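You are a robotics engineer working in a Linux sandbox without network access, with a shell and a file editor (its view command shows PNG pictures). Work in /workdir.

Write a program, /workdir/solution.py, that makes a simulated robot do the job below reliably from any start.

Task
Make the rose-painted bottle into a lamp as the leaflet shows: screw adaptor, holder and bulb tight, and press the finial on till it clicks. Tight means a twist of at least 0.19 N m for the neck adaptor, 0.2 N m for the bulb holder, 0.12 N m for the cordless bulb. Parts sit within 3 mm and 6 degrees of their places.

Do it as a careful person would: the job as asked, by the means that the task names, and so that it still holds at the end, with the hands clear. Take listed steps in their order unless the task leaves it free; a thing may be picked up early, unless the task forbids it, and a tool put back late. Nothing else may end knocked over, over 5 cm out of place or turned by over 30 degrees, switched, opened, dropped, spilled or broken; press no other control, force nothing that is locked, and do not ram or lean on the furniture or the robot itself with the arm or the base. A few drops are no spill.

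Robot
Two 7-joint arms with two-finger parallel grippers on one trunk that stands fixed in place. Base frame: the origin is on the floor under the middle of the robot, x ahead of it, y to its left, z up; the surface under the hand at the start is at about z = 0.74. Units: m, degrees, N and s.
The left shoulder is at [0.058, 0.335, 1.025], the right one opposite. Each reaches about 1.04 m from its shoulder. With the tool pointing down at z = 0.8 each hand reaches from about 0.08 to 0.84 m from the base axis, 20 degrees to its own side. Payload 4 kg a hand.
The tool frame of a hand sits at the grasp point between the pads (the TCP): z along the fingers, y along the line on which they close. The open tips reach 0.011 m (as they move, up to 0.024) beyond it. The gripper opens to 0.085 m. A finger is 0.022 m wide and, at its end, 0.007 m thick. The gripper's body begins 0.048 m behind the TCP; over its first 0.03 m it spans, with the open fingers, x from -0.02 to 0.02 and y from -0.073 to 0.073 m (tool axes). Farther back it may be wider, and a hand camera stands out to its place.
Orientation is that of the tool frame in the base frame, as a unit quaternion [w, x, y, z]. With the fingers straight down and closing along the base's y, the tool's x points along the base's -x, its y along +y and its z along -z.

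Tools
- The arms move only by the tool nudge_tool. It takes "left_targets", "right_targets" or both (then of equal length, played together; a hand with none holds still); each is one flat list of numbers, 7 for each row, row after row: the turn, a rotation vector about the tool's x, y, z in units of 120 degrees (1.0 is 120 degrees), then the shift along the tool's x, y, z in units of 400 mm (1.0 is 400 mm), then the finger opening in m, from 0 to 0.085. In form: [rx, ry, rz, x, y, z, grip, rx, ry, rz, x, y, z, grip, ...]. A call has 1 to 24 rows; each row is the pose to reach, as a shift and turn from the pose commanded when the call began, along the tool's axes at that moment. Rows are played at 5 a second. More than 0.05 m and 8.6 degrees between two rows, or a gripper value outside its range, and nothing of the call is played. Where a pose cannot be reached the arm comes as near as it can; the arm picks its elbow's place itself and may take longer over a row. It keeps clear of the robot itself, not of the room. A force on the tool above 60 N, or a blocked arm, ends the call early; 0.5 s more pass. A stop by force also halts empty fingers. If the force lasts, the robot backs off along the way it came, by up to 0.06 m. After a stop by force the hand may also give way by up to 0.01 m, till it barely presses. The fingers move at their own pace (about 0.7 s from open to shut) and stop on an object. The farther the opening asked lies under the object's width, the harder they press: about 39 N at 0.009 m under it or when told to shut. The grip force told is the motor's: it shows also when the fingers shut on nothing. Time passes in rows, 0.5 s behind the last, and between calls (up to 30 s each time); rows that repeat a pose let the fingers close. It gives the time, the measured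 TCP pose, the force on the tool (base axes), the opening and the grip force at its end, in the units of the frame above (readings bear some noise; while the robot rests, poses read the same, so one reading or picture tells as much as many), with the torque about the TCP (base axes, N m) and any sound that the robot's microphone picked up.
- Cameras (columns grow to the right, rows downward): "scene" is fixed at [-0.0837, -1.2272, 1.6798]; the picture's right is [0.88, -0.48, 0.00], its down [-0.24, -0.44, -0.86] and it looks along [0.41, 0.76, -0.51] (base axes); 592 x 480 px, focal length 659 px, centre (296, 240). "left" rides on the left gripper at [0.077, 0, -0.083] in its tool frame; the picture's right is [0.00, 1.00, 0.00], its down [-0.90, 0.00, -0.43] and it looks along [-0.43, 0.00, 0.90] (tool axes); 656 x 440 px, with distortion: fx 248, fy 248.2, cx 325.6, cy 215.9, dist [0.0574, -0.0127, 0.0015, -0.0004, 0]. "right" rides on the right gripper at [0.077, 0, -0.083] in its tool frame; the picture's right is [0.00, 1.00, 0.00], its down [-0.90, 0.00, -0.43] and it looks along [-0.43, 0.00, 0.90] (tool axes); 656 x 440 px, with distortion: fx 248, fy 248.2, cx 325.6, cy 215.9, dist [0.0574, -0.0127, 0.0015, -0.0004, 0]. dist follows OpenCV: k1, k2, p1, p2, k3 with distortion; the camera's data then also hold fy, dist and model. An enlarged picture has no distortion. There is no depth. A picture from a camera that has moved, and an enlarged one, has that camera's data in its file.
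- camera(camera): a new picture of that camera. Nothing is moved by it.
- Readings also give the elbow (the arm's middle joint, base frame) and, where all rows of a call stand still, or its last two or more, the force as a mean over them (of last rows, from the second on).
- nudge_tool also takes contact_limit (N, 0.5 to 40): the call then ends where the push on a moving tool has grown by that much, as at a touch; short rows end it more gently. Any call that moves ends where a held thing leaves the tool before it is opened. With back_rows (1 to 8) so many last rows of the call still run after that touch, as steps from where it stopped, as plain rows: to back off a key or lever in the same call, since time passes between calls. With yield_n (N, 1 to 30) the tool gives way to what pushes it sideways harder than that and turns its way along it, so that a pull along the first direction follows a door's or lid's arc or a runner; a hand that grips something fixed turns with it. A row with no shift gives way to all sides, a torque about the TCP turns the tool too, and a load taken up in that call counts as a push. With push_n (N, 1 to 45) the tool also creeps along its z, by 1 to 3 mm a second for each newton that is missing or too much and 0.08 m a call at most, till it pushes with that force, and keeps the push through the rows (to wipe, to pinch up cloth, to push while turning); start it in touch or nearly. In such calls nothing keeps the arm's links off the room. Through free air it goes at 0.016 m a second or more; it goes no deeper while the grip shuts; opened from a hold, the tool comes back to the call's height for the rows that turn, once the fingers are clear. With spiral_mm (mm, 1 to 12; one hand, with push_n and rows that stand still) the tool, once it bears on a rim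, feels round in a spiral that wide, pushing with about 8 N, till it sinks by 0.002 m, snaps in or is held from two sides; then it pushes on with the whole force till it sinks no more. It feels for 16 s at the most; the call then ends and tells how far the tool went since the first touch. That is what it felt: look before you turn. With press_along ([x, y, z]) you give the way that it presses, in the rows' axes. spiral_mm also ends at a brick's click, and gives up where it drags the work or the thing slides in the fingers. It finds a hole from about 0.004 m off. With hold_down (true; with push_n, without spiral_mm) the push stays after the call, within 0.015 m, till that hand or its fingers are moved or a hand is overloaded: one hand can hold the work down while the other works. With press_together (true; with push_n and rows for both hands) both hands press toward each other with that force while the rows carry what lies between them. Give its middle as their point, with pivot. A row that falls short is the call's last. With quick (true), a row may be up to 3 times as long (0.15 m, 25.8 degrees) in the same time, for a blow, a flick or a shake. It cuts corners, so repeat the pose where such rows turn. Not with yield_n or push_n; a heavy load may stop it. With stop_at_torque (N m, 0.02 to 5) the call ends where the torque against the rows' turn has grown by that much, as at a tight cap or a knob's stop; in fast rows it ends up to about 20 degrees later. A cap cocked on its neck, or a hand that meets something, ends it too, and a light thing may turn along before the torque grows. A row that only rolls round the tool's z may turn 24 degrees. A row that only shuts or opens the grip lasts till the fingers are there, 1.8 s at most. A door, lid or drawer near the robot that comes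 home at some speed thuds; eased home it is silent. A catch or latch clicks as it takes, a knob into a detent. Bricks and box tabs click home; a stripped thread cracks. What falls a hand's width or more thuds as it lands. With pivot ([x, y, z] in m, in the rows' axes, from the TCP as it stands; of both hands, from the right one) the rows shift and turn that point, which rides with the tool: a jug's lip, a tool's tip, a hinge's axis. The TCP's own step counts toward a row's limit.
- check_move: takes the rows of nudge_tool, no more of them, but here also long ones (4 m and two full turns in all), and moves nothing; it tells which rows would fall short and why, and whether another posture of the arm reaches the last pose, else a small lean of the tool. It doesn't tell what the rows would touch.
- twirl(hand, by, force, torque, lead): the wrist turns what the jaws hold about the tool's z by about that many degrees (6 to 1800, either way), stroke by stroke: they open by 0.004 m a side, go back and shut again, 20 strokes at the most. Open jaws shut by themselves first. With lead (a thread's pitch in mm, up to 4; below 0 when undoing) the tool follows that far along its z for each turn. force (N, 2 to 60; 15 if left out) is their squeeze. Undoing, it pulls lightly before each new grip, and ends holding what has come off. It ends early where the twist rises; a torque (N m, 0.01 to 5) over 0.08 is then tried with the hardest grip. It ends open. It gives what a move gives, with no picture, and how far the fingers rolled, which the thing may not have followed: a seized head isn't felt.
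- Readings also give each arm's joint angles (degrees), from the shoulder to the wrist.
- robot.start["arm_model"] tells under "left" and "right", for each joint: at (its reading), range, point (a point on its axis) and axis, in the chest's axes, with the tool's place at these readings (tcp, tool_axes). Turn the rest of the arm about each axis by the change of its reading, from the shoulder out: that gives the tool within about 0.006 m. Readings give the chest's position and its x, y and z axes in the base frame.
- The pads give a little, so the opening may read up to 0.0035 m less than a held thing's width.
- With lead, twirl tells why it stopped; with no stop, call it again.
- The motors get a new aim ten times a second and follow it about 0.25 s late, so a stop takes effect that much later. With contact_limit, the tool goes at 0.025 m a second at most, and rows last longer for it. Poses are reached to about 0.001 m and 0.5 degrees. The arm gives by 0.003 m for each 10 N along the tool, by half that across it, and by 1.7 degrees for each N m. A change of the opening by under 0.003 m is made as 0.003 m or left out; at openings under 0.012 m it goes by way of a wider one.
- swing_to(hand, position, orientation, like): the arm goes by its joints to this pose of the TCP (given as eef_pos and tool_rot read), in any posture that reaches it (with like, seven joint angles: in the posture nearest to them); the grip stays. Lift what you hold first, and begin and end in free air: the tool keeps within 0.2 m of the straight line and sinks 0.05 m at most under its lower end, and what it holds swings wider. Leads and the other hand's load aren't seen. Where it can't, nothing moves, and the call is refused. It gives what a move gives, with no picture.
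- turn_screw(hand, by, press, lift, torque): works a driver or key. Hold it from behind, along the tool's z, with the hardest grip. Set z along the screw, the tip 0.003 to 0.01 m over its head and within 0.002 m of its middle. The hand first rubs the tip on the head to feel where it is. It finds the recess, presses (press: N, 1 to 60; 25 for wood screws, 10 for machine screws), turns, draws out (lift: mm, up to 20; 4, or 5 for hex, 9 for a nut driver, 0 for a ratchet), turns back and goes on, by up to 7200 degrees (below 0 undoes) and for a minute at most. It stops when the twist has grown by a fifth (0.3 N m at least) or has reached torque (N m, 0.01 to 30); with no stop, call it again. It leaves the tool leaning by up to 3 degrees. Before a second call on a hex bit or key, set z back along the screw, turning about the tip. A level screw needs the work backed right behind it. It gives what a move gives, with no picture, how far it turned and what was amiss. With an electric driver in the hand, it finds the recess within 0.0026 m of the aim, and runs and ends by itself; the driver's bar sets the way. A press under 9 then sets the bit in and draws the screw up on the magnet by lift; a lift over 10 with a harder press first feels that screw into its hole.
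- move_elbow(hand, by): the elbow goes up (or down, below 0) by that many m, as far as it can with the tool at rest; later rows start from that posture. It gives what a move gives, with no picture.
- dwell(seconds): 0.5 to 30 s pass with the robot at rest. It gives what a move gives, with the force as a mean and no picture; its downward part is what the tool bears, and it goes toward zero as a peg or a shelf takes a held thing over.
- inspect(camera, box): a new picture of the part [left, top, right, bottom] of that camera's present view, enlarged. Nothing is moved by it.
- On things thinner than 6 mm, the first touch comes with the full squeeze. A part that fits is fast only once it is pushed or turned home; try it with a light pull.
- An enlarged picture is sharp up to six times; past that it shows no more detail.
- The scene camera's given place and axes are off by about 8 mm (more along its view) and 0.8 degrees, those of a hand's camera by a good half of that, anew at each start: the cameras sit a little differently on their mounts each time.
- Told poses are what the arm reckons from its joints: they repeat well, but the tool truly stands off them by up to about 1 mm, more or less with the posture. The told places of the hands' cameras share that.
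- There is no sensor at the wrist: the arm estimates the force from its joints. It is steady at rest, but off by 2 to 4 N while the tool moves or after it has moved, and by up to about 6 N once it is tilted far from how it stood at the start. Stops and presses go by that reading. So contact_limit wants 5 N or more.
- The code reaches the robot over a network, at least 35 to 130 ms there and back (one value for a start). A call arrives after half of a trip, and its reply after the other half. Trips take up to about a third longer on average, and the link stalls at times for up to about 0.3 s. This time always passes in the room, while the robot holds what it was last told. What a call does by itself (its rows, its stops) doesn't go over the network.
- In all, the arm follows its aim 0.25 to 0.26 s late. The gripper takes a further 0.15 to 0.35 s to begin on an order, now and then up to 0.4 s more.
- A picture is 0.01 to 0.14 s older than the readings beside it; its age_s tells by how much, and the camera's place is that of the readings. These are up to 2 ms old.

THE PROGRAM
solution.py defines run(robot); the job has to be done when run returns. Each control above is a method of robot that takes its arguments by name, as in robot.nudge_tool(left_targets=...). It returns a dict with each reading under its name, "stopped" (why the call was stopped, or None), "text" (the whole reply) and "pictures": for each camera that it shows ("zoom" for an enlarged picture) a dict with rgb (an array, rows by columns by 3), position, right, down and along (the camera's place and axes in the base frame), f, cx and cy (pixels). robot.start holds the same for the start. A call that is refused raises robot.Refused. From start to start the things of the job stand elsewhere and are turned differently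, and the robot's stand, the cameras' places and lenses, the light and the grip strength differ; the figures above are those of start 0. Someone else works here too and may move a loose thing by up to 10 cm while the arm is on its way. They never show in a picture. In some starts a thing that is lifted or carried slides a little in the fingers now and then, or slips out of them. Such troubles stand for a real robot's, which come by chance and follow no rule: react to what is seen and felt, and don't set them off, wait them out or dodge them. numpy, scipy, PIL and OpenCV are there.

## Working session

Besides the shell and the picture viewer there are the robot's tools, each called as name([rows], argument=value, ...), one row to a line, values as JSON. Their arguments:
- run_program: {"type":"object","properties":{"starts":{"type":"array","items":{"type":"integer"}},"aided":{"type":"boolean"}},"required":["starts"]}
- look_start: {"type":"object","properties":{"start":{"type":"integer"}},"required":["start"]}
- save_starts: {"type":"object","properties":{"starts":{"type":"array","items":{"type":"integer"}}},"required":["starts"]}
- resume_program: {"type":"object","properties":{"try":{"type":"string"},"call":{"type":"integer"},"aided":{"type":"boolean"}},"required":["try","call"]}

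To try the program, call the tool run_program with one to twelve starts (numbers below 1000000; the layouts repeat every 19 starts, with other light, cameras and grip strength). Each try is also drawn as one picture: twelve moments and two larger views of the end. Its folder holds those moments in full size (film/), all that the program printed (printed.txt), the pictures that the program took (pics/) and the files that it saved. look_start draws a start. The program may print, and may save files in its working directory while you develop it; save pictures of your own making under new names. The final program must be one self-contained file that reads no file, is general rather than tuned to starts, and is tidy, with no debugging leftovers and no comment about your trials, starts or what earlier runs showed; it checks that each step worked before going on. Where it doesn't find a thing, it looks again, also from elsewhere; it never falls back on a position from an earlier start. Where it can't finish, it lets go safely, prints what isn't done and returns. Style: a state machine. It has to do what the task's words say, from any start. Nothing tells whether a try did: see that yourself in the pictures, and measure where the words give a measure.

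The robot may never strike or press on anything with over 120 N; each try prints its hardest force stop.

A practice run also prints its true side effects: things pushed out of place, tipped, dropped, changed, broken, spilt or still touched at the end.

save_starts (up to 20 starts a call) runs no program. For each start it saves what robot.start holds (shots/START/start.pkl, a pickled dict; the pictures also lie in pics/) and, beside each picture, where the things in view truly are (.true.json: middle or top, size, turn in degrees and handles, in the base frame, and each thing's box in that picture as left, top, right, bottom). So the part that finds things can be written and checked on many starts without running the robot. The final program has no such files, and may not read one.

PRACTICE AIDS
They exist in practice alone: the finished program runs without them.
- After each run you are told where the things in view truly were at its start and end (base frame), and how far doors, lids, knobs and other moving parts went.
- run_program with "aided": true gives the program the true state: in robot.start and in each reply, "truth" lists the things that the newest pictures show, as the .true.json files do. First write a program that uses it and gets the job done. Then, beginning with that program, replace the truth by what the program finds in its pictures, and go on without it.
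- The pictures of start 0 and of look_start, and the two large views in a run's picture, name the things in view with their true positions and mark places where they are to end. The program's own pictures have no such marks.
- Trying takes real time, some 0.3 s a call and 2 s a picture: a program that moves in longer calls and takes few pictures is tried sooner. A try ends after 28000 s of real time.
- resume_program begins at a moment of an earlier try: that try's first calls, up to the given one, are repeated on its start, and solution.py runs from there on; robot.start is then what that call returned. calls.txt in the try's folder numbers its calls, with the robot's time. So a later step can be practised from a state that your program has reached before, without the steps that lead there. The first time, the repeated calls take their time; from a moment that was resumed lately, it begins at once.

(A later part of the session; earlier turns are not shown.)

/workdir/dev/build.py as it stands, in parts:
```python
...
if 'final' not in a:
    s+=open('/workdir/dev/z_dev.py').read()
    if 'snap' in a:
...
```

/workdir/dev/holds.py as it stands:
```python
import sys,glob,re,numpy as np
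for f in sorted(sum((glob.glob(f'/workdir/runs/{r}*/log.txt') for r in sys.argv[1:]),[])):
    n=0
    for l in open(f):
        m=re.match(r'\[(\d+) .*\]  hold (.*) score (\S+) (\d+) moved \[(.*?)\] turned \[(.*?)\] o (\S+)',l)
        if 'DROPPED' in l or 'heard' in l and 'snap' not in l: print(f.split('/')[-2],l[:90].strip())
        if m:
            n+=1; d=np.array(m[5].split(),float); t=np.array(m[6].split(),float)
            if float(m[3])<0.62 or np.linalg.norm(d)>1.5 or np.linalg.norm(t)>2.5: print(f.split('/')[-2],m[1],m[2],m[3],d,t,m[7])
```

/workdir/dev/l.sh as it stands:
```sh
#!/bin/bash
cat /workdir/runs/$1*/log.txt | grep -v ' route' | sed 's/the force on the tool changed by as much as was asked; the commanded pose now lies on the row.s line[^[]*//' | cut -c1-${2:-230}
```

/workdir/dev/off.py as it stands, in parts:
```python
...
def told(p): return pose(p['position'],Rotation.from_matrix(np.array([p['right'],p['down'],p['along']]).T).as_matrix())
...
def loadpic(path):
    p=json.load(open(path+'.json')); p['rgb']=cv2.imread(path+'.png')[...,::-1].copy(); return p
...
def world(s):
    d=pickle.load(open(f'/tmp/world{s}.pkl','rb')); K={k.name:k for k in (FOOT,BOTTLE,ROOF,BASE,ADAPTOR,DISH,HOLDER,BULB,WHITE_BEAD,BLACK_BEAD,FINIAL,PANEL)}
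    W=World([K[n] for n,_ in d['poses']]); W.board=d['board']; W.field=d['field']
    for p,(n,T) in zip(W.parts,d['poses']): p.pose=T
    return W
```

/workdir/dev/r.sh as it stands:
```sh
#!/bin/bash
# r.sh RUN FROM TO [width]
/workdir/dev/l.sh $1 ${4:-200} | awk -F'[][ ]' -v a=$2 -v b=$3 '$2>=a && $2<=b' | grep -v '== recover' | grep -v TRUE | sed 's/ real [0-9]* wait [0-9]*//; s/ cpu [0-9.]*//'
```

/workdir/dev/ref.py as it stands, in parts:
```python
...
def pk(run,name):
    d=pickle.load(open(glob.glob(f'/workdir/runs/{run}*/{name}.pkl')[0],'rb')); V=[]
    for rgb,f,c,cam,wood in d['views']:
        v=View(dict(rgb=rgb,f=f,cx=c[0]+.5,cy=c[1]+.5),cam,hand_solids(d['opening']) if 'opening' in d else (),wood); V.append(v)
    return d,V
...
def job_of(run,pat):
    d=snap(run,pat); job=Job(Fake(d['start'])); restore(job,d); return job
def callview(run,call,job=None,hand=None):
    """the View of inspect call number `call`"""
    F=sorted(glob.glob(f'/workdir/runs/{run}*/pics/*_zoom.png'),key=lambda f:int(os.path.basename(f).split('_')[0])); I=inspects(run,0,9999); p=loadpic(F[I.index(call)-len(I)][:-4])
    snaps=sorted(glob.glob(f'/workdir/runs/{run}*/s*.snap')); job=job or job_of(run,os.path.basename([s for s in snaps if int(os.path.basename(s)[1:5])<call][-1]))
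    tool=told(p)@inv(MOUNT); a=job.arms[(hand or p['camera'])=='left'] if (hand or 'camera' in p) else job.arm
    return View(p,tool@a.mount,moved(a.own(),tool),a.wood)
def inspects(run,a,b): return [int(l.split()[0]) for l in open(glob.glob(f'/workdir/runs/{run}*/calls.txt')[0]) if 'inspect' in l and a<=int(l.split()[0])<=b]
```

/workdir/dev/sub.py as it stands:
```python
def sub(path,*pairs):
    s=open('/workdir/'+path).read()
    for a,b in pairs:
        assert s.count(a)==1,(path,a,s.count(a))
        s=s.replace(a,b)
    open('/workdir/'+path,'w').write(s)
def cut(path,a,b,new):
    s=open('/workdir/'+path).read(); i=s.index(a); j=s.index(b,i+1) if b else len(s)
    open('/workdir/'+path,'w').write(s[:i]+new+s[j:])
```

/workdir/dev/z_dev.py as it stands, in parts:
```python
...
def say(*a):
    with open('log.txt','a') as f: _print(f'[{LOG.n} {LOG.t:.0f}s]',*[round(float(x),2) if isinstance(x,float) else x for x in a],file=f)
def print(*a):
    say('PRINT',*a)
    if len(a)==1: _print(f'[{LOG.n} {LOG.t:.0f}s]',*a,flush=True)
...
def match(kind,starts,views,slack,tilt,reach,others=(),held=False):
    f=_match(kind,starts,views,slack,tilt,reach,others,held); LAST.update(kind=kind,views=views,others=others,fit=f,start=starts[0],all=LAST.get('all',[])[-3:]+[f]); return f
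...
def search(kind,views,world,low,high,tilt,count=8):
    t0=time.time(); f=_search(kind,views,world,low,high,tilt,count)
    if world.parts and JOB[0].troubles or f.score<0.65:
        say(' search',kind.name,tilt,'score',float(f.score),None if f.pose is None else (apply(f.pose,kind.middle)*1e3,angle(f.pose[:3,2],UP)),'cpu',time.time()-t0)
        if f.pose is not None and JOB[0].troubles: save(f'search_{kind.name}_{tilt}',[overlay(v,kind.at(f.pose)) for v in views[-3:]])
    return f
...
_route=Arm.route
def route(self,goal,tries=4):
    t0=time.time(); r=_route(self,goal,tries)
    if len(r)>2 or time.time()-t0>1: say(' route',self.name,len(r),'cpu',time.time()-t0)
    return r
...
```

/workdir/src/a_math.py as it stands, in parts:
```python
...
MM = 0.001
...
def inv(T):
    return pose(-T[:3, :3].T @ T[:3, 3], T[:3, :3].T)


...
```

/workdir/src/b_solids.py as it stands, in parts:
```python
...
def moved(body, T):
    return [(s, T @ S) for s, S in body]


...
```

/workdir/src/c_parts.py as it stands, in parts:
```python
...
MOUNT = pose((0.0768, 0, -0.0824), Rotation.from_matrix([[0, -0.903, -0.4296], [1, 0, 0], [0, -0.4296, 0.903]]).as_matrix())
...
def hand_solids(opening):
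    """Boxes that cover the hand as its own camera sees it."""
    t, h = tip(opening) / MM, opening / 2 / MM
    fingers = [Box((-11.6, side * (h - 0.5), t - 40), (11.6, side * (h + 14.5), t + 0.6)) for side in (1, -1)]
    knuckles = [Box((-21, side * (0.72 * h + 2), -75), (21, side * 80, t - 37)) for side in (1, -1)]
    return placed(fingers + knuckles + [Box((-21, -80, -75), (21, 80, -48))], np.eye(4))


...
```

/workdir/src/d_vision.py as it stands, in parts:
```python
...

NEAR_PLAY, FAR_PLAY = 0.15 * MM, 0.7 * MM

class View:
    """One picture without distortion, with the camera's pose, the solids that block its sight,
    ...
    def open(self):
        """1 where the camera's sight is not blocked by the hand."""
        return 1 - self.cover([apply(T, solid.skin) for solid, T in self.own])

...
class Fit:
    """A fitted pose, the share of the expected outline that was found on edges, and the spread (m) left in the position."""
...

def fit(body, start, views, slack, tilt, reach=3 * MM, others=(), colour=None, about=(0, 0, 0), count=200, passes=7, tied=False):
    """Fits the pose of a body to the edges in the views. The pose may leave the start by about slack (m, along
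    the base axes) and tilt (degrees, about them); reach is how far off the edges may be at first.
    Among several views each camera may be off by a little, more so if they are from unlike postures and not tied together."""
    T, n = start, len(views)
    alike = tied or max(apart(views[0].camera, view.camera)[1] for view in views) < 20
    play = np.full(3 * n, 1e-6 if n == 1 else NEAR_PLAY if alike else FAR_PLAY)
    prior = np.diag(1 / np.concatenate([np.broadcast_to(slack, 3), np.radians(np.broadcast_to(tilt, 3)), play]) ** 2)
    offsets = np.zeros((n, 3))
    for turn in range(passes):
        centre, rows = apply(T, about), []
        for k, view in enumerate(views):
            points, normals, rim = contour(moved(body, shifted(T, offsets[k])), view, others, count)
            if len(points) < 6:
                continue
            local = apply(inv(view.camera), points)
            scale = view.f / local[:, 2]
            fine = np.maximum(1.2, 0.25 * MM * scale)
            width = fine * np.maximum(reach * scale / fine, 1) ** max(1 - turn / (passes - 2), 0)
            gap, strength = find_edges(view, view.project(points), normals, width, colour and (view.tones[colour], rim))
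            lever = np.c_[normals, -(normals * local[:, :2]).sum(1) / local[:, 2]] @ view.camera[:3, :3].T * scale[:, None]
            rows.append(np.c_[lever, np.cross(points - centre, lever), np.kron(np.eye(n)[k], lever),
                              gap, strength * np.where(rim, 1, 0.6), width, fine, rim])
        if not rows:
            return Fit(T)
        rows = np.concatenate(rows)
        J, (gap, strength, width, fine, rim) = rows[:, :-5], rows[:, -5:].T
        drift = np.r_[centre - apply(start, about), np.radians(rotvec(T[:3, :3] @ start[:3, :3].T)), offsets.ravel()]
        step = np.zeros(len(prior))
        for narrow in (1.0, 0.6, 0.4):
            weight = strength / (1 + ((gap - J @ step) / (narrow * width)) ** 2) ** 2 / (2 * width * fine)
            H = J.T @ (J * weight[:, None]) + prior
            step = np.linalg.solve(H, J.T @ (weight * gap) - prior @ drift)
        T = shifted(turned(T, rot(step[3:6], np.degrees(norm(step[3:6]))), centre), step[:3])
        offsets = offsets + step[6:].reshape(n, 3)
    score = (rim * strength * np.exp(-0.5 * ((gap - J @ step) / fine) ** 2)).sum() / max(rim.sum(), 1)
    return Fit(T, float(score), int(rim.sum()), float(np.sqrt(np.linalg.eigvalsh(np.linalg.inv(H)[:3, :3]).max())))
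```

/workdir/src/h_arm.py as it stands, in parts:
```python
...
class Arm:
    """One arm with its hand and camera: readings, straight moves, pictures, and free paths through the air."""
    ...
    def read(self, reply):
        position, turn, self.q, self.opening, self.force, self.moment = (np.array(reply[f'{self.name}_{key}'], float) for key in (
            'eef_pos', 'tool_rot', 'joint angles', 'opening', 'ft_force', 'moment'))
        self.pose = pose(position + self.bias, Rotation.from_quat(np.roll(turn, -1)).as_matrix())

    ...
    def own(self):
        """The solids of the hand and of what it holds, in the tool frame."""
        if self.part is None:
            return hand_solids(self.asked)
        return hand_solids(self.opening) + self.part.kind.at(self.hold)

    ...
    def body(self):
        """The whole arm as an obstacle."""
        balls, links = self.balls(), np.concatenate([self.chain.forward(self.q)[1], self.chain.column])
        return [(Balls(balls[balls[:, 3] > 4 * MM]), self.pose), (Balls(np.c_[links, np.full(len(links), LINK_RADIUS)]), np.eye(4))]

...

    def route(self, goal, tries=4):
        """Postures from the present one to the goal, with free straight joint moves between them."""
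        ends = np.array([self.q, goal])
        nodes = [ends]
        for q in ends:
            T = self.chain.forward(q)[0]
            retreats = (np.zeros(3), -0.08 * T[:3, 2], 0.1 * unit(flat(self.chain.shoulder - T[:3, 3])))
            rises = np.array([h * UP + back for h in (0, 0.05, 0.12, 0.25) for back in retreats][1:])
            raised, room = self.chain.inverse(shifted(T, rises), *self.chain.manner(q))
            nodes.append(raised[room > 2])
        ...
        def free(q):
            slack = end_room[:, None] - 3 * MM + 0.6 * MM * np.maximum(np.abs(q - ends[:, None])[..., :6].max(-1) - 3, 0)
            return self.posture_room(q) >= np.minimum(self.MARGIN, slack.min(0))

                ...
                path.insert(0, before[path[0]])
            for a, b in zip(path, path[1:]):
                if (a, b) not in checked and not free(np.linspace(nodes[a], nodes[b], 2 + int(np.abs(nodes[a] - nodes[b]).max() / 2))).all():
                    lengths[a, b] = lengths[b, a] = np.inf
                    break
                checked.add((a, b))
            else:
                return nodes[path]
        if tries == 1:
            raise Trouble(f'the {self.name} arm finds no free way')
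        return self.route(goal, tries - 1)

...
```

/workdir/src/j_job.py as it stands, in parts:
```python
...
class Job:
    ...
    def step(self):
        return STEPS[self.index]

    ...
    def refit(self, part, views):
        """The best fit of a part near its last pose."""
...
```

View /workdir/runs/039_start28/film.png

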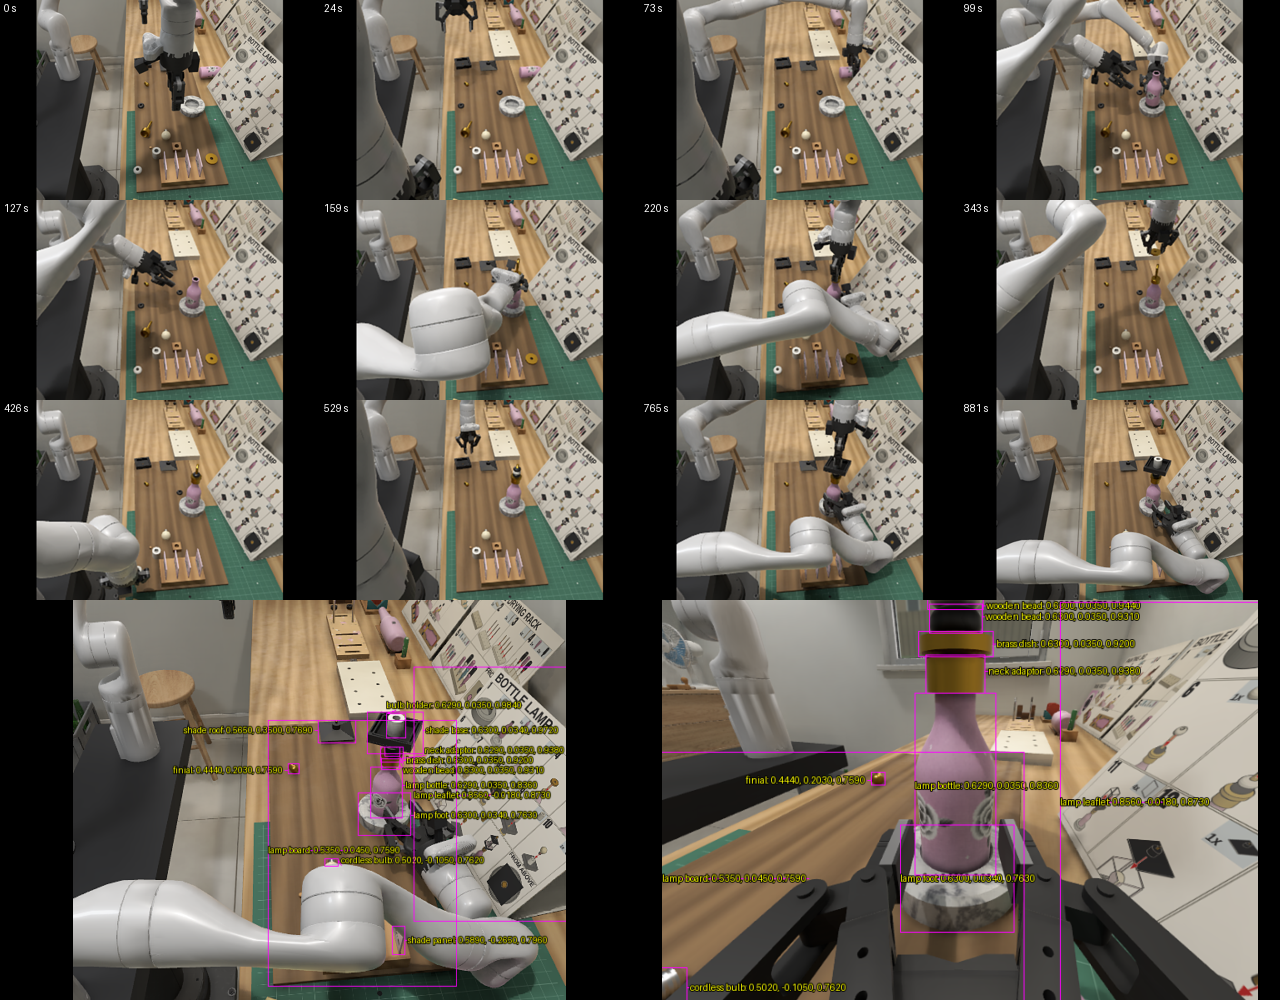

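```bash
cd /workdir && cat > /tmp/e.py <<'E'
exec(open('/workdir/dev/sub.py').read())
sub('src/h_arm.py',
("    def route(self, goal, tries=4):\n        \"\"\"Postures from the present one to the goal, with free straight joint moves between them.\"\"\"",
 "    def route(self, goal, margin=MARGIN):\n        \"\"\"Postures from the present one to the goal, with free straight joint moves between them; if need be, with less margin.\"\"\""),
("np.minimum(self.MARGIN, slack.min(0))","np.minimum(margin, slack.min(0))"),
("        if tries == 1:\n","        if margin < 6 * MM:\n"),
("self.route(goal, tries - 1)","self.route(goal, margin - 5 * MM)"))
sub('dev/z_dev.py',("def route(self,goal,tries=4):\n    t0=time.time(); r=_route(self,goal,tries)","def route(self,goal,margin=0.025):\n    t0=time.time(); r=_route(self,goal,margin)\n    if margin<0.024: say(' LOWMARGIN',self.name,margin*1e3)"))
E
python /tmp/e.py; cat > /tmp/r.py <<'E'
exec(open('/workdir/dev/ref.py').read())
import time
job=job_of('039_start28','s0435_8_recover*')
arm=job.arms[0]
old=Arm.route
def r(s,g,m=0.025):
    print(round(m*1e3),end=' '); return old(s,g,m)
Arm.route=r
for goal in ([3,45,-29,92,15,49,-136.],[-100.9,22.7,-91.5,92.2,22.5,88.7,-111.2]):
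  for s in range(4):
    t0=time.time()
    try: print('->',len(arm.route(np.array(goal))),round(time.time()-t0,1),end='; ')
    except Trouble as e: print('fail',round(time.time()-t0,1),end='; ')
  print()
E
python /tmp/r.py; dev/r.sh 039_start13 545 660 190 | grep -v nudge_tool
```

```text
25 20 15 10 -> 5 7.1; 25 20 15 10 -> 5 6.9; 25 20 15 10 -> 5 7.4; 25 20 15 -> 4 5.3; 
25 20 15 10 -> 4 8.4; 25 20 15 10 -> 4 8.4; 25 20 15 -> 3 6.2; 25 -> 4 3.4; 
[550 1114s]  fit shade base 2 score 0.7 119 moved [-0.52  1.06 -0.18] tilt 0.13 yaw -18.12 spread 0.34 true-fit [-0.19  0.79  0.83] tilt 0 yaw 162.0
[553 1117s]  hold panel 1 score 0.89 62 moved [0.93 0.51 0.19] turned [-0.39  0.58 -0.34] o 2.8 middle [-7.71  0.58 46.8 ]
[560 1126s] PRINT entry 14.8 14.1 [1.1 2.  5.4]
[562 1127s] PRINT step 11: it does not enter
[563 1128s] == place 10 panel
[569 1133s]  fit shade base 2 score 0.73 134 moved [-0.06 -0.09  0.17] tilt 0.05 yaw -18.22 spread 0.3 true-fit [-0.13  0.88  0.48] tilt 0 yaw 162.0
[573 1143s]  fit shade base 1 score 0.79 40 moved [-1.13  0.75 -0.64] tilt 0.07 yaw -18.07 spread 1.37 true-fit [1.   0.14 1.12] tilt 0 yaw 162.0
[575 1144s]  hold panel 2 score 0.76 193 moved [-1.14 -0.01  0.83] turned [-0.11 -0.93 -0.08] o 2.8 middle [-8.86  0.57 47.63]
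[580 1150s] PRINT entry 12.8 14.1 [1.2 1.7 2.2]
[582 1152s] PRINT step 11: it does not enter
[583 1152s] == place 10 panel
[591 1164s]  fit shade base 2 score 0.77 129 moved [-0.1   0.15 -0.11] tilt 0.0 yaw -18.23 spread 0.3 true-fit [-0.02  0.73  0.76] tilt 0 yaw 162.0
[595 1170s]  fit shade base 1 score 0.76 41 moved [-1.12  0.79 -0.4 ] tilt 0.05 yaw -18.29 spread 1.49 true-fit [ 1.1  -0.06  1.15] tilt 0 yaw 162.0
[597 1171s]  hold panel 2 score 0.8 192 moved [-0.61 -0.36  0.07] turned [ 0.48 -0.07  0.07] o 2.8 middle [-9.47  0.21 47.69]
[602 1177s] PRINT entry 9.85 14.1 [ 0.9  2.4 -0.9]
[604 1181s] PRINT rest -0.65 0.0 [-1.3 -0.3  4. ]
[606 1183s] == check 10 panel
[608 1184s]  fit panel 1 score 0.9 130 moved [ 0.83 -0.12  0.19] tilt 0.18 yaw -108.26 spread 0.65 true-fit [-0.17  0.51  0.81] tilt 0 yaw 162.0
[608 1184s] PRINT check 0.9 [-0.21  0.71  0.19] 0.18
[608 1184s] == pick 11 panel
[608 1184s]  way panel right cost 0.31 lean 15.0 tilt 15.0 q [   2.   47.  -27.   74.   35.   72. -126.]
[618 1200s]  fit panel 2 score 0.87 176 moved [-0.18  1.47 -1.29] tilt 0.0 yaw 0.14 spread 0.43 true-fit [-1.12  0.25  1.28] tilt 0 yaw -90.0
[618 1200s]  way panel right cost 0.11 lean 15.0 tilt 15.0 q [   2.   47.  -27.   74.   35.   72. -126.]
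[623 1206s] PRINT grasp 2.8 [-2.   0.3 -0.4]
[626 1208s]  hold panel 1 score 0.91 59 moved [-0.1   0.16 -0.04] turned [-0.37 -0.09 -0.11] o 2.8 middle [-9.25  0.08 46.22]
[626 1208s] == place 11 panel
[632 1220s]  fit shade base 2 score 0.84 98 moved [ 0.66 -0.74  0.03] tilt 0.04 yaw -18.35 spread 0.34 true-fit [-0.68  1.47  0.62] tilt 0 yaw 162.0
[635 1223s]  hold panel 1 score 0.89 61 moved [0.99 0.51 0.19] turned [-0.66  1.19 -0.16] o 2.8 middle [-8.27  0.59 46.41]
[640 1228s] PRINT entry 13.75 14.1 [-1.1 -1.7  2.6]
[641 1229s] PRINT step 12: it does not enter
[642 1230s] == place 11 panel
[648 1235s]  fit shade base 2 score 0.78 114 moved [-0.04 -0.04  0.08] tilt 0.04 yaw -18.35 spread 0.34 true-fit [-0.65  1.51  0.57] tilt 0 yaw 162.0
[654 1246s]  fit shade base 1 score 0.84 42 moved [ 0.37  1.23 -0.42] tilt 0.03 yaw -18.39 spread 1.01 true-fit [-1.02  0.28  0.99] tilt 0 yaw 162.0
[656 1247s]  hold panel 2 score 0.81 176 moved [-1.04 -0.5  -0.31] turned [ 0.69 -0.83  0.01] o 2.8 middle [-9.3   0.09 46.1 ]
```

```bash
cd /workdir && dev/r.sh 039_start10 558 622 190 | grep -v nudge_tool; echo; dev/r.sh 039_start12 428 560 190 | grep -v nudge_tool
```

```text
[559 1082s]  hold panel 1 score 0.93 68 moved [-0.15  0.1  -0.34] turned [-0.53 -0.08  0.12] o 2.9 middle [-0.3  -0.02 46.83]
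[559 1082s] == place 10 panel
[567 1095s]  fit shade base 2 score 0.7 106 moved [0.5  0.57 0.12] tilt 0.06 yaw 11.82 spread 0.36 true-fit [-0.99  0.9   0.53] tilt 0 yaw -78.0
[570 1098s]  hold panel 1 score 0.8 74 moved [ 5.76  0.45 -7.11] turned [-0.94 18.79 -0.27] o 2.9 middle [ 5.47  0.43 39.72]
[570 1098s] PRINT step 11: it slid in the hand
[570 1098s] == place 10 panel
[576 1104s]  fit shade base 2 score 0.4 106 moved [ 0.92 -0.38 -0.11] tilt 0.07 yaw 11.84 spread 0.56 true-fit [ 0.09 -4.72  1.76] tilt 2 yaw -78.0
[582 1116s]  fit shade base 1 score 0.62 41 moved [-0.53 -6.85  1.99] tilt 0.05 yaw 12.9 spread 1.31 true-fit [ 0.62  1.13 -0.23] tilt 2 yaw -78.0
[584 1118s]  hold panel 2 score 0.51 207 moved [-7.02 -0.5  11.5 ] turned [  0.88 -18.86   0.25] o 2.9 middle [-1.55 -0.06 51.22]
[584 1118s] PRINT step 11: it slid in the hand
[585 1120s] == place 10 panel
[594 1132s]  fit shade base 2 score 0.81 117 moved [-0.92 -0.11 -0.12] tilt 0.05 yaw 11.98 spread 0.35 true-fit [-1.99  1.39  0.77] tilt 0 yaw -78.0
[598 1139s]  fit shade base 1 score 0.78 44 moved [-2.25 -0.34 -0.23] tilt 0.02 yaw 12.03 spread 1.22 true-fit [0.26 1.72 1.  ] tilt 0 yaw -78.0
[600 1140s]  hold panel 2 score 0.72 217 moved [ 0.72  0.59 -4.54] turned [-0.63  0.05 -0.13] o 2.9 middle [-0.83  0.53 46.68]
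[600 1140s] PRINT step 11: it slid in the hand
[601 1142s] == place 10 panel
[610 1154s]  fit shade base 2 score 0.82 116 moved [ 0.2  -0.08 -0.33] tilt 0.05 yaw 11.97 spread 0.35 true-fit [-2.19  1.47  0.98] tilt 0 yaw -78.0
[614 1161s]  fit shade base 1 score 0.81 44 moved [-2.5  -0.3  -0.24] tilt 0.02 yaw 11.98 spread 1.23 true-fit [0.31 1.77 1.23] tilt 0 yaw -78.0
[616 1162s]  hold panel 2 score 0.73 218 moved [0.07 0.02 0.2 ] turned [-0.07  0.14 -0.06] o 2.9 middle [-0.76  0.55 46.88]
[621 1168s] PRINT entry 10.31 14.1 [0.4 0.8 2.1]

[429 816s]  hold bulb 1 score 0.84 128 moved [-0.31 -0.24 -0.06] turned [-0.33 -1.68 -0.16] o 34.3 middle [-7.87  0.09 20.72]
[429 816s] == place 8 bulb
[437 829s]  fit bulb holder 2 score 0.81 193 moved [ 0.14 -1.28 -0.22] tilt 0.03 yaw -0.5 spread 0.34 true-fit [0.77 0.48 1.22] tilt 0 yaw -10.0
[442 836s]  fit bulb holder 1 score 0.46 95 moved [0.74 0.74 0.83] tilt 0.16 yaw -0.06 spread 0.96 true-fit [ 0.03 -0.26  0.39] tilt 0 yaw -10.0
[444 838s]  hold bulb 2 score 0.71 276 moved [ 0.19 -1.23  1.4 ] turned [5.51 6.37 5.61] o 34.3 middle [-7.68 -1.15 22.11]
[444 838s] PRINT step 9: it slid in the hand
[444 838s] == place 8 bulb
[452 848s]  fit bulb holder 2 score 0.83 177 moved [-0.15  0.05  0.27] tilt 0.07 yaw -0.53 spread 0.34 true-fit [0.92 0.43 0.73] tilt 0 yaw -10.0
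[458 860s]  fit bulb holder 1 score 0.56 100 moved [1.22 0.77 0.54] tilt 0.12 yaw 1.09 spread 0.96 true-fit [-0.31 -0.35  0.19] tilt 0 yaw -10.0
[460 861s]  hold bulb 2 score 0.74 274 moved [-0.09  1.11 -0.24] turned [-5.47 -2.77 -3.79] o 34.3 middle [-7.77 -0.03 21.88]
[460 861s] PRINT step 9: it slid in the hand
[460 861s] == place 8 bulb
[469 876s]  fit bulb holder 2 score 0.82 181 moved [ 0.1  -0.09  0.21] tilt 0.04 yaw 1.42 spread 0.33 true-fit [0.82 0.52 0.79] tilt 0 yaw -10.0
[474 885s]  fit bulb holder 1 score 0.54 71 moved [ 5.24 -1.25 -2.7 ] tilt 0.16 yaw -0.52 spread 1.41 true-fit [-4.42  1.76  3.49] tilt 0 yaw -10.0
[476 886s]  hold bulb 2 score 0.76 263 moved [ 0.49 -0.1  -0.97] turned [ 0.24 -0.91  0.22] o 34.3 middle [-7.27 -0.14 20.91]
[483 896s] PRINT entry 10.63 11.0 [-1.1  0.5  2.6]
[491 906s] PRINT entry 10.98 11.0 [-0.7  0.   4.1]
[499 915s] PRINT entry 11.42 11.0 [-1.3 -0.5  3.1]
[507 924s] PRINT entry 12.47 11.0 [-1.7 -0.9  2.5]
[515 933s] PRINT entry 12.4 11.0 [-0.5 -0.3  2.2]
[516 934s] PRINT step 9: it does not enter
[517 935s] == place 8 bulb
[525 945s]  fit bulb holder 2 score 0.81 187 moved [1.49 1.04 0.17] tilt 0.02 yaw -0.3 spread 0.33 true-fit [0.33 0.48 0.83] tilt 0 yaw -10.0
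[530 952s]  fit bulb holder 1 score 0.46 100 moved [0.62 0.57 0.54] tilt 0.13 yaw -1.24 spread 0.94 true-fit [-0.29 -0.09  0.29] tilt 0 yaw -10.0
[532 953s]  hold bulb 2 score 0.76 298 moved [-1.6  -0.26  2.7 ] turned [0.9  3.39 0.64] o 34.3 middle [-8.88 -0.4  23.61]
[532 953s] PRINT step 9: it slid in the hand
[532 953s] == place 8 bulb
[541 966s]  fit bulb holder 2 score 0.79 173 moved [-0.2  -0.18  0.51] tilt 0.02 yaw 0.64 spread 0.35 true-fit [0.53 0.65 0.49] tilt 0 yaw -10.0
[546 973s]  fit bulb holder 1 score 0.57 74 moved [ 5.02 -1.11 -2.79] tilt 0.16 yaw -0.6 spread 1.4 true-fit [-4.49  1.77  3.29] tilt 0 yaw -10.0
[548 974s]  hold bulb 2 score 0.73 274 moved [ 0.44  0.26 -0.73] turned [-0.73 -0.78 -0.54] o 34.3 middle [-8.44 -0.14 22.88]
[553 981s] PRINT entry 9.31 11.0 [ 0.1 -2.2  6.1]
[556 986s] PRINT rest 9.23 8.0 [-0.1 -0.8  2.5]
[558 988s] == screw 8 bulb
```

```bash
cd /workdir && cat > /tmp/r.py <<'E'
import re,glob,numpy as np
np.set_printoptions(precision=2,suppress=True,linewidth=200)
for run in sorted(glob.glob('/workdir/runs/03[89]_*')):
    out=[];arm=''
    for l in open(run+'/log.txt'):
        m=re.search(r'way panel (\w+)',l)
        if m: arm=m[1][0]
        if '== pick' in l and 'panel' in l: out.append('\n  ')
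        m=re.search(r'hold panel (\d) score (\S+) \d+ moved \[(.*?)\] turned \[(.*?)\].*middle \[(.*?)\]',l)
        if m:
            d,t,c=(np.array(m[k].split(),float) for k in (3,4,5)); out.append(f'{arm}{m[1]}({m[2]} x{d[0]:+.1f} z{d[2]:+.1f} sw{t[1]:+.1f} Y{c[1]:+.2f} r{t[0]:+.1f})')
        m=re.search(r'entry (\S+) 14.1',l)
        if m: out.append('E'+m[1][:4])
    if out: print(run[-11:],' '.join(out))
E
python /tmp/r.py | cut -c1-260; grep -h "entry .* 11.0\|rest .* 8.0" runs/03[4689]_*/log.txt | awk '{printf "%s %s; ",$4,$5}'
```

```text
/038_start2 
   l1(0.9 x-0.1 z-0.2 sw-0.1 Y+0.05 r-0.2) l1(0.88 x+0.2 z-0.2 sw+0.1 Y-0.03 r-0.1) E10.2 
   l1(0.93 x-0.3 z-0.3 sw-0.3 Y-0.04 r+0.2) l1(0.92 x+0.3 z-0.1 sw+0.2 Y+0.04 r-0.0) E10.1 
   l1(0.92 x-0.6 z-0.0 sw-0.1 Y-0.03 r+0.0) l1(0.98 x+0.2 z-0.3 sw+0.2 Y-0.04 r-0.1) E10.3 
   r1(0.94 x-0.2 z-0.5 sw-0.1 Y-0.08 r-0.1) r1(0.94 x+0.0 z+0.1 sw+0.2 Y+0.01 r-0.1) E9.36
/038_start3 
   l1(0.89 x+0.0 z+0.4 sw+0.2 Y+0.10 r-0.3) l1(0.95 x-0.0 z-0.1 sw+0.0 Y+0.10 r-0.1) E10.3 
   l1(0.9 x-0.2 z+0.1 sw+0.1 Y+0.05 r-0.2) l1(0.93 x+0.1 z-0.2 sw+0.1 Y+0.04 r-0.1) E10.3 
   r1(0.93 x+0.3 z-0.2 sw-0.2 Y+0.15 r+0.0) r1(0.94 x+0.1 z-0.1 sw+0.0 Y+0.05 r+0.1) E9.38 
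   r1(0.92 x+0.4 z-0.1 sw-0.0 Y-0.07 r+0.2) r1(0.91 x+0.1 z+0.0 sw+0.1 Y-0.04 r-0.0) E10.3
/038_start6 
   l1(0.91 x-0.0 z-0.0 sw+0.2 Y+0.04 r+0.2) l1(0.78 x-1.0 z+0.5 sw+7.4 Y-0.13 r+1.1) l2(0.86 x+1.2 z-0.5 sw-7.6 Y-0.03 r-0.9) l2(0.89 x-0.1 z-0.1 sw-0.0 Y+0.05 r-0.2) E9.77 
   l1(0.91 x-0.0 z-0.0 sw+0.1 Y+0.00 r-0.0) l1(0.95 x+0.1 z+0.1 sw+0.1 Y-0.08 r+0.1) E9.51 
   r1(0.92 x-0.0 z-0.1 sw+0.0 Y+0.06 r+0.1) r1(0.92 x-0.0 z+0.1 sw-0.0 Y-0.09 r+0.1) E10.6 
   r1(0.91 x+0.1 z-0.2 sw+0.1 Y+0.04 r+0.1) r1(0.92 x-0.0 z-0.2 sw+0.2 Y-0.09 r+0.1) E10.1
039_start10 
   r1(0.91 x+0.3 z+0.0 sw-0.1 Y-0.10 r-0.2) r1(0.96 x+0.7 z-0.1 sw+0.7 Y+0.09 r-0.2) E9.91 
   r1(0.93 x-0.1 z-0.3 sw-0.1 Y-0.02 r-0.5) r1(0.8 x+5.8 z-7.1 sw+18.8 Y+0.43 r-0.9) r2(0.51 x-7.0 z+11.5 sw-18.9 Y-0.06 r+0.9) r2(0.72 x+0.7 z-4.5 sw+0.1 Y+0.53 r-0.6) r2(0.73 x+0.1 z+0.2 sw+0.1 Y+0.55 r-0.1) E10.3 
   r1(0.93 x+0.3 z-0.5 sw-0.0 Y-0.02 r-0.1) r1(0.91 x+0.1 z-0.2 sw+0.1 Y+0.07 r-0.1) E10.5 
   r1(0.92 x+0.4 z-0.3 sw-0.1 Y-0.06 r-0.1) r1(0.89 x+0.1 z+0.2 sw+0.1 Y+0.09 r-0.2) E10.4
039_start11 
   l1(0.94 x+0.5 z+0.1 sw+0.0 Y+0.04 r+0.1) l1(0.94 x+0.1 z+0.1 sw+0.1 Y-0.04 r+0.0) E10.2 
   l1(0.91 x-0.1 z-0.2 sw+0.1 Y+0.07 r+0.3) l1(0.93 x+0.1 z-0.1 sw+0.2 Y+0.03 r+0.1) E10.4 
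   l1(0.9 x+0.7 z+0.4 sw-0.0 Y+0.08 r+0.3) l1(0.93 x-0.0 z+0.2 sw+0.1 Y-0.02 r+0.0) E10.4 
   l1(0.89 x-0.2 z+0.1 sw-0.6 Y+0.11 r+0.3) l1(0.9 x+0.6 z+0.1 sw+0.7 Y+0.05 r+0.1) E10.7
039_start12 
   r1(0.94 x-0.1 z+0.1 sw-0.1 Y+0.12 r-0.0) r1(0.9 x-0.0 z-0.1 sw+0.2 Y+0.07 r-0.1) E10.5 
   r1(0.9 x+0.1 z-0.1 sw+0.8 Y+0.09 r-0.1) r1(0.95 x-0.3 z+0.0 sw-0.8 Y+0.06 r+0.0) E10.5 
   r1(0.92 x+0.2 z-0.0 sw-0.1 Y+0.05 r-0.1) r1(0.92 x-0.1 z-0.0 sw+0.4 Y+0.03 r-0.0) E9.69 
   r1(0.91 x+0.0 z-0.1 sw-0.0 Y+0.05 r+0.0) r1(0.94 x+0.1 z-0.1 sw+0.0 Y+0.11 r+0.1) E10.4
039_start13 
   r1(0.91 x-0.5 z-0.1 sw-0.4 Y+0.09 r+0.1) r1(0.9 x+0.4 z-0.1 sw+0.5 Y+0.10 r-0.1) E10.7 
   r1(0.95 x-0.1 z+0.1 sw+0.3 Y+0.07 r-0.2) r1(0.89 x+0.9 z+0.2 sw+0.6 Y+0.58 r-0.4) E14.8 r2(0.76 x-1.1 z+0.8 sw-0.9 Y+0.57 r-0.1) E12.8 r2(0.8 x-0.6 z+0.1 sw-0.1 Y+0.21 r+0.5) E9.85 
   r1(0.91 x-0.1 z-0.0 sw-0.1 Y+0.08 r-0.4) r1(0.89 x+1.0 z+0.2 sw+1.2 Y+0.59 r-0.7) E13.7 r2(0.81 x-1.0 z-0.3 sw-0.8 Y+0.09 r+0.7) E10.5 
   r1(0.94 x-0.3 z-0.1 sw+0.1 Y-0.02 r-0.3) r1(0.93 x+0.5 z+0.1 sw+0.0 Y+0.11 r+0.0) E10.3
/039_start5 
   r1(0.94 x+0.4 z-0.2 sw+0.3 Y+0.03 r+0.0) r1(0.96 x+0.1 z-0.1 sw+0.1 Y+0.03 r-0.1) E9.94 
   r1(0.94 x+0.1 z-0.1 sw+0.0 Y+0.08 r-0.0) r1(0.95 x+0.8 z+0.2 sw-0.9 Y+0.13 r+0.0) E9.62 
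   r1(0.92 x+0.1 z+0.0 sw+0.0 Y+0.03 r-0.3) r1(0.94 x+0.1 z-0.1 sw-0.3 Y+0.00 r-0.1) E9.33 
   r1(0.91 x-0.0 z-0.4 sw-0.1 Y+0.04 r+0.1) r1(0.94 x+0.1 z+0.0 sw+0.1 Y+0.12 r-0.1) E10.0
/039_start7 
   l1(0.9 x+0.1 z-0.1 sw+0.1 Y+0.05 r+0.1) l1(0.94 x-0.2 z-0.0 sw+0.2 Y-0.01 r-0.0) E9.43 
   l1(0.91 x+0.2 z+0.0 sw+0.1 Y-0.07 r-0.2) l1(0.94 x+0.1 z-0.2 sw-0.0 Y+0.03 r-0.1) E10.5 
   r1(0.91 x+0.2 z-0.2 sw-0.1 Y+0.13 r+0.2) r1(0.91 x+0.0 z+0.1 sw+0.1 Y+0.09 r-0.1) E9.46 
   r1(0.9 x+0.6 z-0.4 sw+0.1 Y+0.05 r-0.1) r1(0.85 x+0.1 z-0.2 sw+0.2 Y+0.01 r-0.1) E9.76
/039_start8 
   r1(0.94 x+0.2 z+0.1 sw+0.3 Y-0.03 r-0.1) r1(0.94 x-0.0 z+0.1 sw+0.2 Y-0.10 r+0.0) E10.2 
   r1(0.94 x+0.1 z+0.4 sw+0.2 Y+0.01 r-0.1) r1(0.94 x-1.6 z+7.1 sw+1.0 Y+0.01 r+0.2) r2(0.72 x-0.5 z-0.4 sw-0.3 Y+0.02 r-0.1) E10.6 
   r1(0.93 x-0.3 z+0.0 sw+0.2 Y-0.14 r-0.2) r1(0.89 x+0.7 z-0.1 sw+0.8 Y-0.58 r+0.6) E10.4 
   r1(0.93 x+0.3 z+0.0 sw+0.1 Y+0.01 r+0.0) r1(0.95 x+0.1 z+0.1 sw+0.2 Y-0.08 r+0.2) E9.76
entry 8.89; rest 8.78; entry 11.76; rest 11.66; entry 9.06; rest 8.92; entry 9.36; rest 9.27; entry 9.63; rest 9.7; entry 9.5; rest 9.62; entry 10.46; entry 9.4; rest 9.4; entry 10.13; rest 10.12; entry 9.19; rest 9.34; entry 9.75; rest 9.63; entry 10.63; entry 10.98; entry 11.42; entry 12.47; entry 12.4; entry 9.31; rest 9.23; entry 9.12; rest 9.19; entry 8.73; rest 8.54; entry 9.14; rest 9.15; entry 8.89; rest 8.97; 
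```

```bash
cd /workdir && python dev/holds.py 039_start5 039_start7 039_start8 039_start10 039_start11 039_start12 039_start13 039_start28 | grep -v "bulb 2\|panel"; dev/r.sh 039_start5 352 392 190 | grep -v nudge_tool; dev/r.sh 039_start5 695 730 190 | grep -v nudge_tool
```

```text
039_start10 355 bulb holder 1 0.76 [-1.78 -0.22  0.72] [ 0.08 -0.98 -0.1 ] 30.0
039_start10 427 bulb 1 0.73 [ 0.44  0.58 -0.83] [ 0.39 -3.49  0.56] 34.8
039_start11 433 bulb 1 0.85 [4.36 0.1  2.83] [-0.35 28.8  -0.35] 34.6
039_start13 420 bulb 1 0.74 [ 1.02 -0.15 -1.23] [-0.04  0.64  0.06] 34.4
039_start5 382 bulb holder 2 0.6 [ 1.98  0.27 -1.72] [-0.06  0.96  0.01] 29.5
039_start5 704 roof 1 0.68 [-0.68  0.04  3.58] [-0.3  -3.08  2.83] 21.6
039_start7 [84 126s]  hold DROPPED 0.0
039_start7 424 shade base 1 0.75 [-0.1   0.04  3.04] [1.23 0.47 0.08] 9.5
039_start7 819 roof 1 0.92 [0.33 0.08 3.98] [-0.34  0.76  2.83] 21.6
039_start8 363 bulb holder 1 0.88 [-1.    0.03  3.66] [-0.09  0.16 -0.04] 29.6
[352 535s]  hold bulb holder 1 score 0.82 72 moved [-0.9  -0.36  0.47] turned [-0.   -0.87  0.04] o 29.5 middle [-0.26 -0.05 23.6 ]
[352 535s] == place 7 bulb holder
[359 542s]  fit neck adaptor 2 score 0.89 99 moved [-0.22  0.24  0.09] tilt 0.04 yaw -59.94 spread 0.43 true-fit [ 1.95 -0.4  -0.09] tilt 0 yaw -4.0
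[362 545s]  hold bulb holder 1 score 0.79 72 moved [-0.29 -0.05  0.31] turned [ 0.05 -0.09  0.  ] o 29.5 middle [-0.55 -0.1  23.91]
[368 552s] PRINT entry 10.22 12.0 [-1.4 -0.1  6.2]
[369 552s] PRINT step 8: it does not enter
[370 553s] == place 7 bulb holder
[376 558s]  fit neck adaptor 2 score 0.92 101 moved [ 0.15 -0.04  0.04] tilt 0.01 yaw -59.72 spread 0.44 true-fit [ 1.79 -0.37 -0.04] tilt 0 yaw -4.0
[380 564s]  fit neck adaptor 1 score 0.91 140 moved [ 1.23  1.16 -0.95] tilt 0.11 yaw -59.87 spread 0.86 true-fit [ 0.57 -1.53  0.9 ] tilt 0 yaw -4.0
[382 565s]  hold bulb holder 2 score 0.6 140 moved [ 1.98  0.27 -1.72] turned [-0.06  0.96  0.01] o 29.5 middle [ 1.43  0.17 22.2 ]
[387 571s] PRINT entry 7.95 12.0 [ 0.3 -0.6 -0.3]
[390 576s] PRINT rest 7.46 6.0 [-1.6 -1.6  0.9]
[392 578s] == screw 7 bulb holder
[701 1224s]  fit bulb 2 score 0.72 310 moved [ 2.22 -0.03  2.17] tilt 0.03 yaw -62.66 spread 0.39 true-fit [ 1.14 -0.42 -1.17] tilt 0 yaw -89.0
[701 1224s]  fit panel 2 score 0.9 174 moved [-1.54  1.83 -0.83] tilt 2.49 yaw 102.96 spread 0.47 true-fit [ 0.69 -0.5  -0.34] tilt 3 yaw 13.0
[701 1224s]  fit panel 2 score 0.75 138 moved [ 0.69  1.15 -1.25] tilt 2.82 yaw 12.88 spread 0.78 true-fit [ 0.7  -0.56  0.08] tilt 3 yaw -77.0
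[701 1224s]  fit panel 2 score 0.71 214 moved [-1.71  2.69 -0.32] tilt 0.91 yaw 102.84 spread 0.46 true-fit [ 0.85 -1.85 -0.85] tilt 2 yaw 13.0
[701 1224s]  fit panel 2 score 0.96 168 moved [-1.31  0.8  -0.58] tilt 0.09 yaw 12.64 spread 0.53 true-fit [ 1.2  -0.22 -0.59] tilt 0 yaw -77.0
[701 1224s] PRINT shade [0.22 7.75 0.  ] [[-0.87  0.19]
[704 1228s]  hold roof 1 score 0.68 87 moved [-0.68  0.04  3.58] turned [-0.3  -3.08  2.83] o 21.6 middle [-0.57  0.1  28.44]
[704 1228s] PRINT step 14: it slid in the hand
[704 1228s] == place 13 roof
[710 1233s]  fit bulb 2 score 0.69 307 moved [ 0.12 -0.26  2.4 ] tilt 0.02 yaw -61.82 spread 0.38 true-fit [ 1.03 -0.16 -1.4 ] tilt 0 yaw -89.0
[710 1233s]  fit panel 2 score 0.9 164 moved [-1.61  1.73 -0.41] tilt 2.33 yaw 102.82 spread 0.53 true-fit [ 0.68 -0.13 -0.99] tilt 3 yaw 13.0
[710 1233s]  fit panel 2 score 0.7 134 moved [ 0.76  1.09 -0.71] tilt 2.9 yaw 12.86 spread 0.68 true-fit [ 0.51 -0.2  -0.69] tilt 3 yaw -77.0
[710 1233s]  fit panel 2 score 0.77 187 moved [-2.1   1.67 -0.29] tilt 1.94 yaw 102.8 spread 0.44 true-fit [ 1.08 -0.58 -1.11] tilt 2 yaw 13.0
[710 1233s]  fit panel 2 score 0.95 169 moved [-1.39  0.75 -0.62] tilt 0.12 yaw 12.63 spread 0.5 true-fit [ 1.17  0.05 -0.78] tilt 0 yaw -77.0
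[710 1233s] PRINT shade [0.2  7.65 0.  ] [[-0.44 -0.02]
[717 1248s]  fit shade base 1 score 0.81 114 moved [-1.19 -1.11 -0.42] tilt 0.07 yaw 102.84 spread 1.27 true-fit [ 1.21  0.95 -0.8 ] tilt 0 yaw 103.0
[719 1249s]  hold roof 2 score 0.75 136 moved [ 0.22 -0.12 -0.23] turned [0.09 0.08 0.07] o 21.6 middle [-0.35 -0.02 28.21]
[724 1255s] PRINT entry 2.78 7.0 [ 0.  -0.4 -2.3]
[728 1261s] PRINT rest -0.61 0.0 [ 1.6 -1.2 -1.1]
[730 1263s] == check 13 roof
```

```bash
cd /workdir && ls runs/039_start5/pics | head -5; cat runs/039_start5/pics/$(ls runs/039_start5/pics | grep zoom.json | tail -1) | head -c 600; echo; grep -n "def loadpic" -A8 dev/prof.py dev/*.py | head -30; grep -m3 inspect runs/039_start5/calls.txt
```

```text
000_left.json
000_left.png
000_right.json
000_right.png
000_scene.json
{"position": [0.1723, 0.1884, 1.1322], "right": [0.7663, 0.6104, 0.2009], "down": [0.0192, -0.3341, 0.9423], "along": [0.6423, -0.7182, -0.2677], "f": 576.7, "cx": 306.4, "cy": 369.1, "age_s": 0.046}
dev/off.py:8:def loadpic(path):
dev/off.py-9-    p=json.load(open(path+'.json')); p['rgb']=cv2.imread(path+'.png')[...,::-1].copy(); return p
dev/off.py-10-def overlay(view,body,others=(),img=None,col=(255,0,0),gamma=1.0,count=500):
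dev/off.py-11-    im=(255*(view.rgb/255.)**gamma).astype(np.uint8) if img is None else img
dev/off.py-12-    pts,n,rim=contour(body,view,others,count)
dev/off.py-13-    for p,r in zip(view.project(pts),rim): cv2.circle(im,(int(round(p[0])),int(round(p[1]))),0,col if r else (0,255,255),-1)
dev/off.py-14-    return im
dev/off.py-15-def mont(ims,cols,path='/workdir/view/a.png',sc=1.0):
dev/off.py-16-    L=[cv2.resize(i,None,fx=sc,fy=sc,interpolation=cv2.INTER_AREA) if sc!=1 else i for i in ims]
4 8.0 s inspect
6 9.2 s inspect
9 12.9 s inspect
```

```bash
cd /workdir && cp -r src /tmp/src_039 && cat > /tmp/e.py <<'E'
exec(open('/workdir/dev/sub.py').read())
sub('src/d_vision.py',
("NEAR_PLAY, FAR_PLAY = 0.15 * MM, 0.7 * MM","NEAR_PLAY, FAR_PLAY, SWELL = 0.15 * MM, 0.7 * MM, 0.1 * MM"),
("""    Among several views each camera may be off by a little, more so if they are from unlike postures and not tied together.\"\"\"""",
"""    Among several views each camera may be off by a little, more so if they are from unlike postures and not tied together;
    and the whole outline may look a little swollen or shrunk.\"\"\""""),
("np.radians(np.broadcast_to(tilt, 3)), play]) ** 2)","np.radians(np.broadcast_to(tilt, 3)), play, [SWELL]]) ** 2)"),
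("np.kron(np.eye(n)[k], lever),\n","np.kron(np.eye(n)[k], lever), rim * scale,\n"),
("start[:3, :3].T)), offsets.ravel()]","start[:3, :3].T)), offsets.ravel(), 0]"),
("step[6:].reshape(n, 3)","step[6:-1].reshape(n, 3)"))
E
python /tmp/e.py; cat > dev/ev.py <<'E'
exec(open('/workdir/dev/ref.py').read())
import re,inspect as I_
def cases(run):
    """(call, state snapshot name, arm name, line) for two-view fits in pick/place"""
    d=glob.glob(f'/workdir/runs/{run}*')[0]; snaps=sorted(os.path.basename(f) for f in glob.glob(d+'/s*.snap')); arm=None; state=None
    for l in open(d+'/log.txt'):
        m=re.match(r'\[(\d+) \d+s\] == (\w+) (\d+)',l)
        if m: state=f's{int(m[1]):04d}_{m[3]}_{m[2]}.snap'
        m=re.search(r' way .*? (left|right) cost',l)
        if m: arm=m[1]
        m=re.match(r'\[(\d+) \d+s\]  (fit|hold) ([a-z ]+) (\d) score (\S+)',l)
        if m and state in snaps: yield int(m[1]),state,arm,m[2],m[3],int(m[4]),l
def views_at(run,call,job,arm,n,own=None):
    F=sorted(glob.glob(f'/workdir/runs/{run}*/pics/*_zoom.png'),key=lambda f:int(os.path.basename(f).split('_')[0])); I=inspects(run,0,9999); k=I.index(call); V=[]
    for f in F[k-n+1:k+1]:
        p=loadpic(f[:-4]); tool=told(p)@inv(MOUNT); V.append(View(p,tool@arm.mount,moved(own or arm.own(),tool),arm.wood))
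    return V
E
cat > /tmp/r.py <<'E'
exec(open('/workdir/dev/ev.py').read())
src=open('/workdir/src/d_vision.py').read(); src=src[src.index('def fit('):].replace("    return Fit(T, float(score)","    SW.append(step[-1])\n    return Fit(T, float(score)")
SW=[]; exec(src); R={}
for run in ['038_start2','038_start3','038_start6','039_start5','039_start7','039_start8','039_start10','039_start11','039_start12','039_start13']:
    seen=set()
    for call,state,hand,what,name,n,l in cases(run):
        if what!='fit' or n!=2 or not state.endswith(('pick.snap','place.snap')) or state in seen: continue
        seen.add(state); job=job_of(run,state); arm=job.arms[hand=='left']; pick='pick' in state
        part=job.part if pick else job.mate
        if part.kind.name!=name or part.pose is None: continue
        V=views_at(run,call,job,arm,2,hand_solids(0.05) if pick else None)
        SWELL=1e-6; f=job.refit(part,V); others=job.world.body([part],part.middle)
        SWELL=1*MM; g=fit(part.kind.body,f.pose,V,2*MM,1 if pick else .3,MM,others,part.kind.colour,part.kind.middle)
        if f.score>.5: R.setdefault((name,'pick' if pick else 'mate'),[]).append(SW[-1]/MM)
for k,v in R.items(): print(k,len(v),'mean %.2f sd %.2f'%(np.mean(v),np.std(v)),np.round(v[:10],2))
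E
time python /tmp/r.py
```

```text
('bottle', 'pick') 10 mean 0.03 sd 0.04 [ 0.02  0.09  0.04  0.04  0.   -0.03  0.01  0.07 -0.01  0.08]
('foot', 'mate') 10 mean 0.06 sd 0.02 [0.09 0.08 0.1  0.08 0.03 0.07 0.03 0.04 0.05 0.06]
('neck adaptor', 'pick') 12 mean -0.03 sd 0.06 [-0.01 -0.05 -0.04 -0.14 -0.03 -0.01  0.06 -0.07 -0.04 -0.04]
('bottle', 'mate') 10 mean 0.02 sd 0.03 [-0.06  0.05 -0.01  0.06  0.03  0.01  0.04  0.03  0.02 -0.02]
('dish', 'pick') 10 mean 0.01 sd 0.03 [ 0.04 -0.02 -0.01  0.02  0.07 -0.    0.02  0.04 -0.03 -0.01]
('neck adaptor', 'mate') 63 mean 0.06 sd 0.04 [0.05 0.05 0.04 0.06 0.1  0.05 0.02 0.05 0.07 0.04]
('black bead', 'pick') 21 mean -0.03 sd 0.02 [-0.05 -0.   -0.04 -0.03 -0.04 -0.08 -0.   -0.01 -0.03 -0.06]
('white bead', 'pick') 10 mean 0.09 sd 0.04 [0.09 0.07 0.09 0.03 0.11 0.12 0.05 0.15 0.07 0.16]
('shade base', 'pick') 10 mean 0.03 sd 0.02 [0.03 0.01 0.02 0.01 0.01 0.   0.06 0.06 0.04 0.01]
('bulb holder', 'pick') 10 mean -0.00 sd 0.02 [ 0.01 -0.04 -0.03 -0.01  0.02  0.03  0.02 -0.03  0.02  0.01]
('bulb', 'pick') 8 mean 0.11 sd 0.03 [0.12 0.14 0.08 0.11 0.11 0.16 0.09 0.09]
('bulb holder', 'mate') 21 mean 0.01 sd 0.03 [-0.    0.   -0.03  0.02 -0.   -0.01 -0.02  0.01 -0.   -0.03]
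('panel', 'pick') 40 mean -0.01 sd 0.04 [-0.04  0.   -0.07  0.04 -0.01 -0.03  0.01 -0.01  0.05  0.02]
('shade base', 'mate') 48 mean -0.02 sd 0.04 [-0.05 -0.02 -0.03  0.   -0.05 -0.05  0.   -0.02 -0.06 -0.06]
('roof', 'pick') 10 mean -0.05 sd 0.05 [-0.   -0.1  -0.05 -0.14 -0.01  0.   -0.   -0.05 -0.15 -0.03]
('finial', 'pick') 11 mean 0.01 sd 0.01 [-0.    0.01  0.02 -0.01  0.01  0.02  0.01  0.02  0.    0.02]
('roof', 'mate') 10 mean -0.07 sd 0.04 [-0.04 -0.04 -0.07 -0.12 -0.04 -0.06 -0.04 -0.15 -0.05 -0.11]
real	3m11.587s
user	3m0.320s
sys	0m2.329s
```

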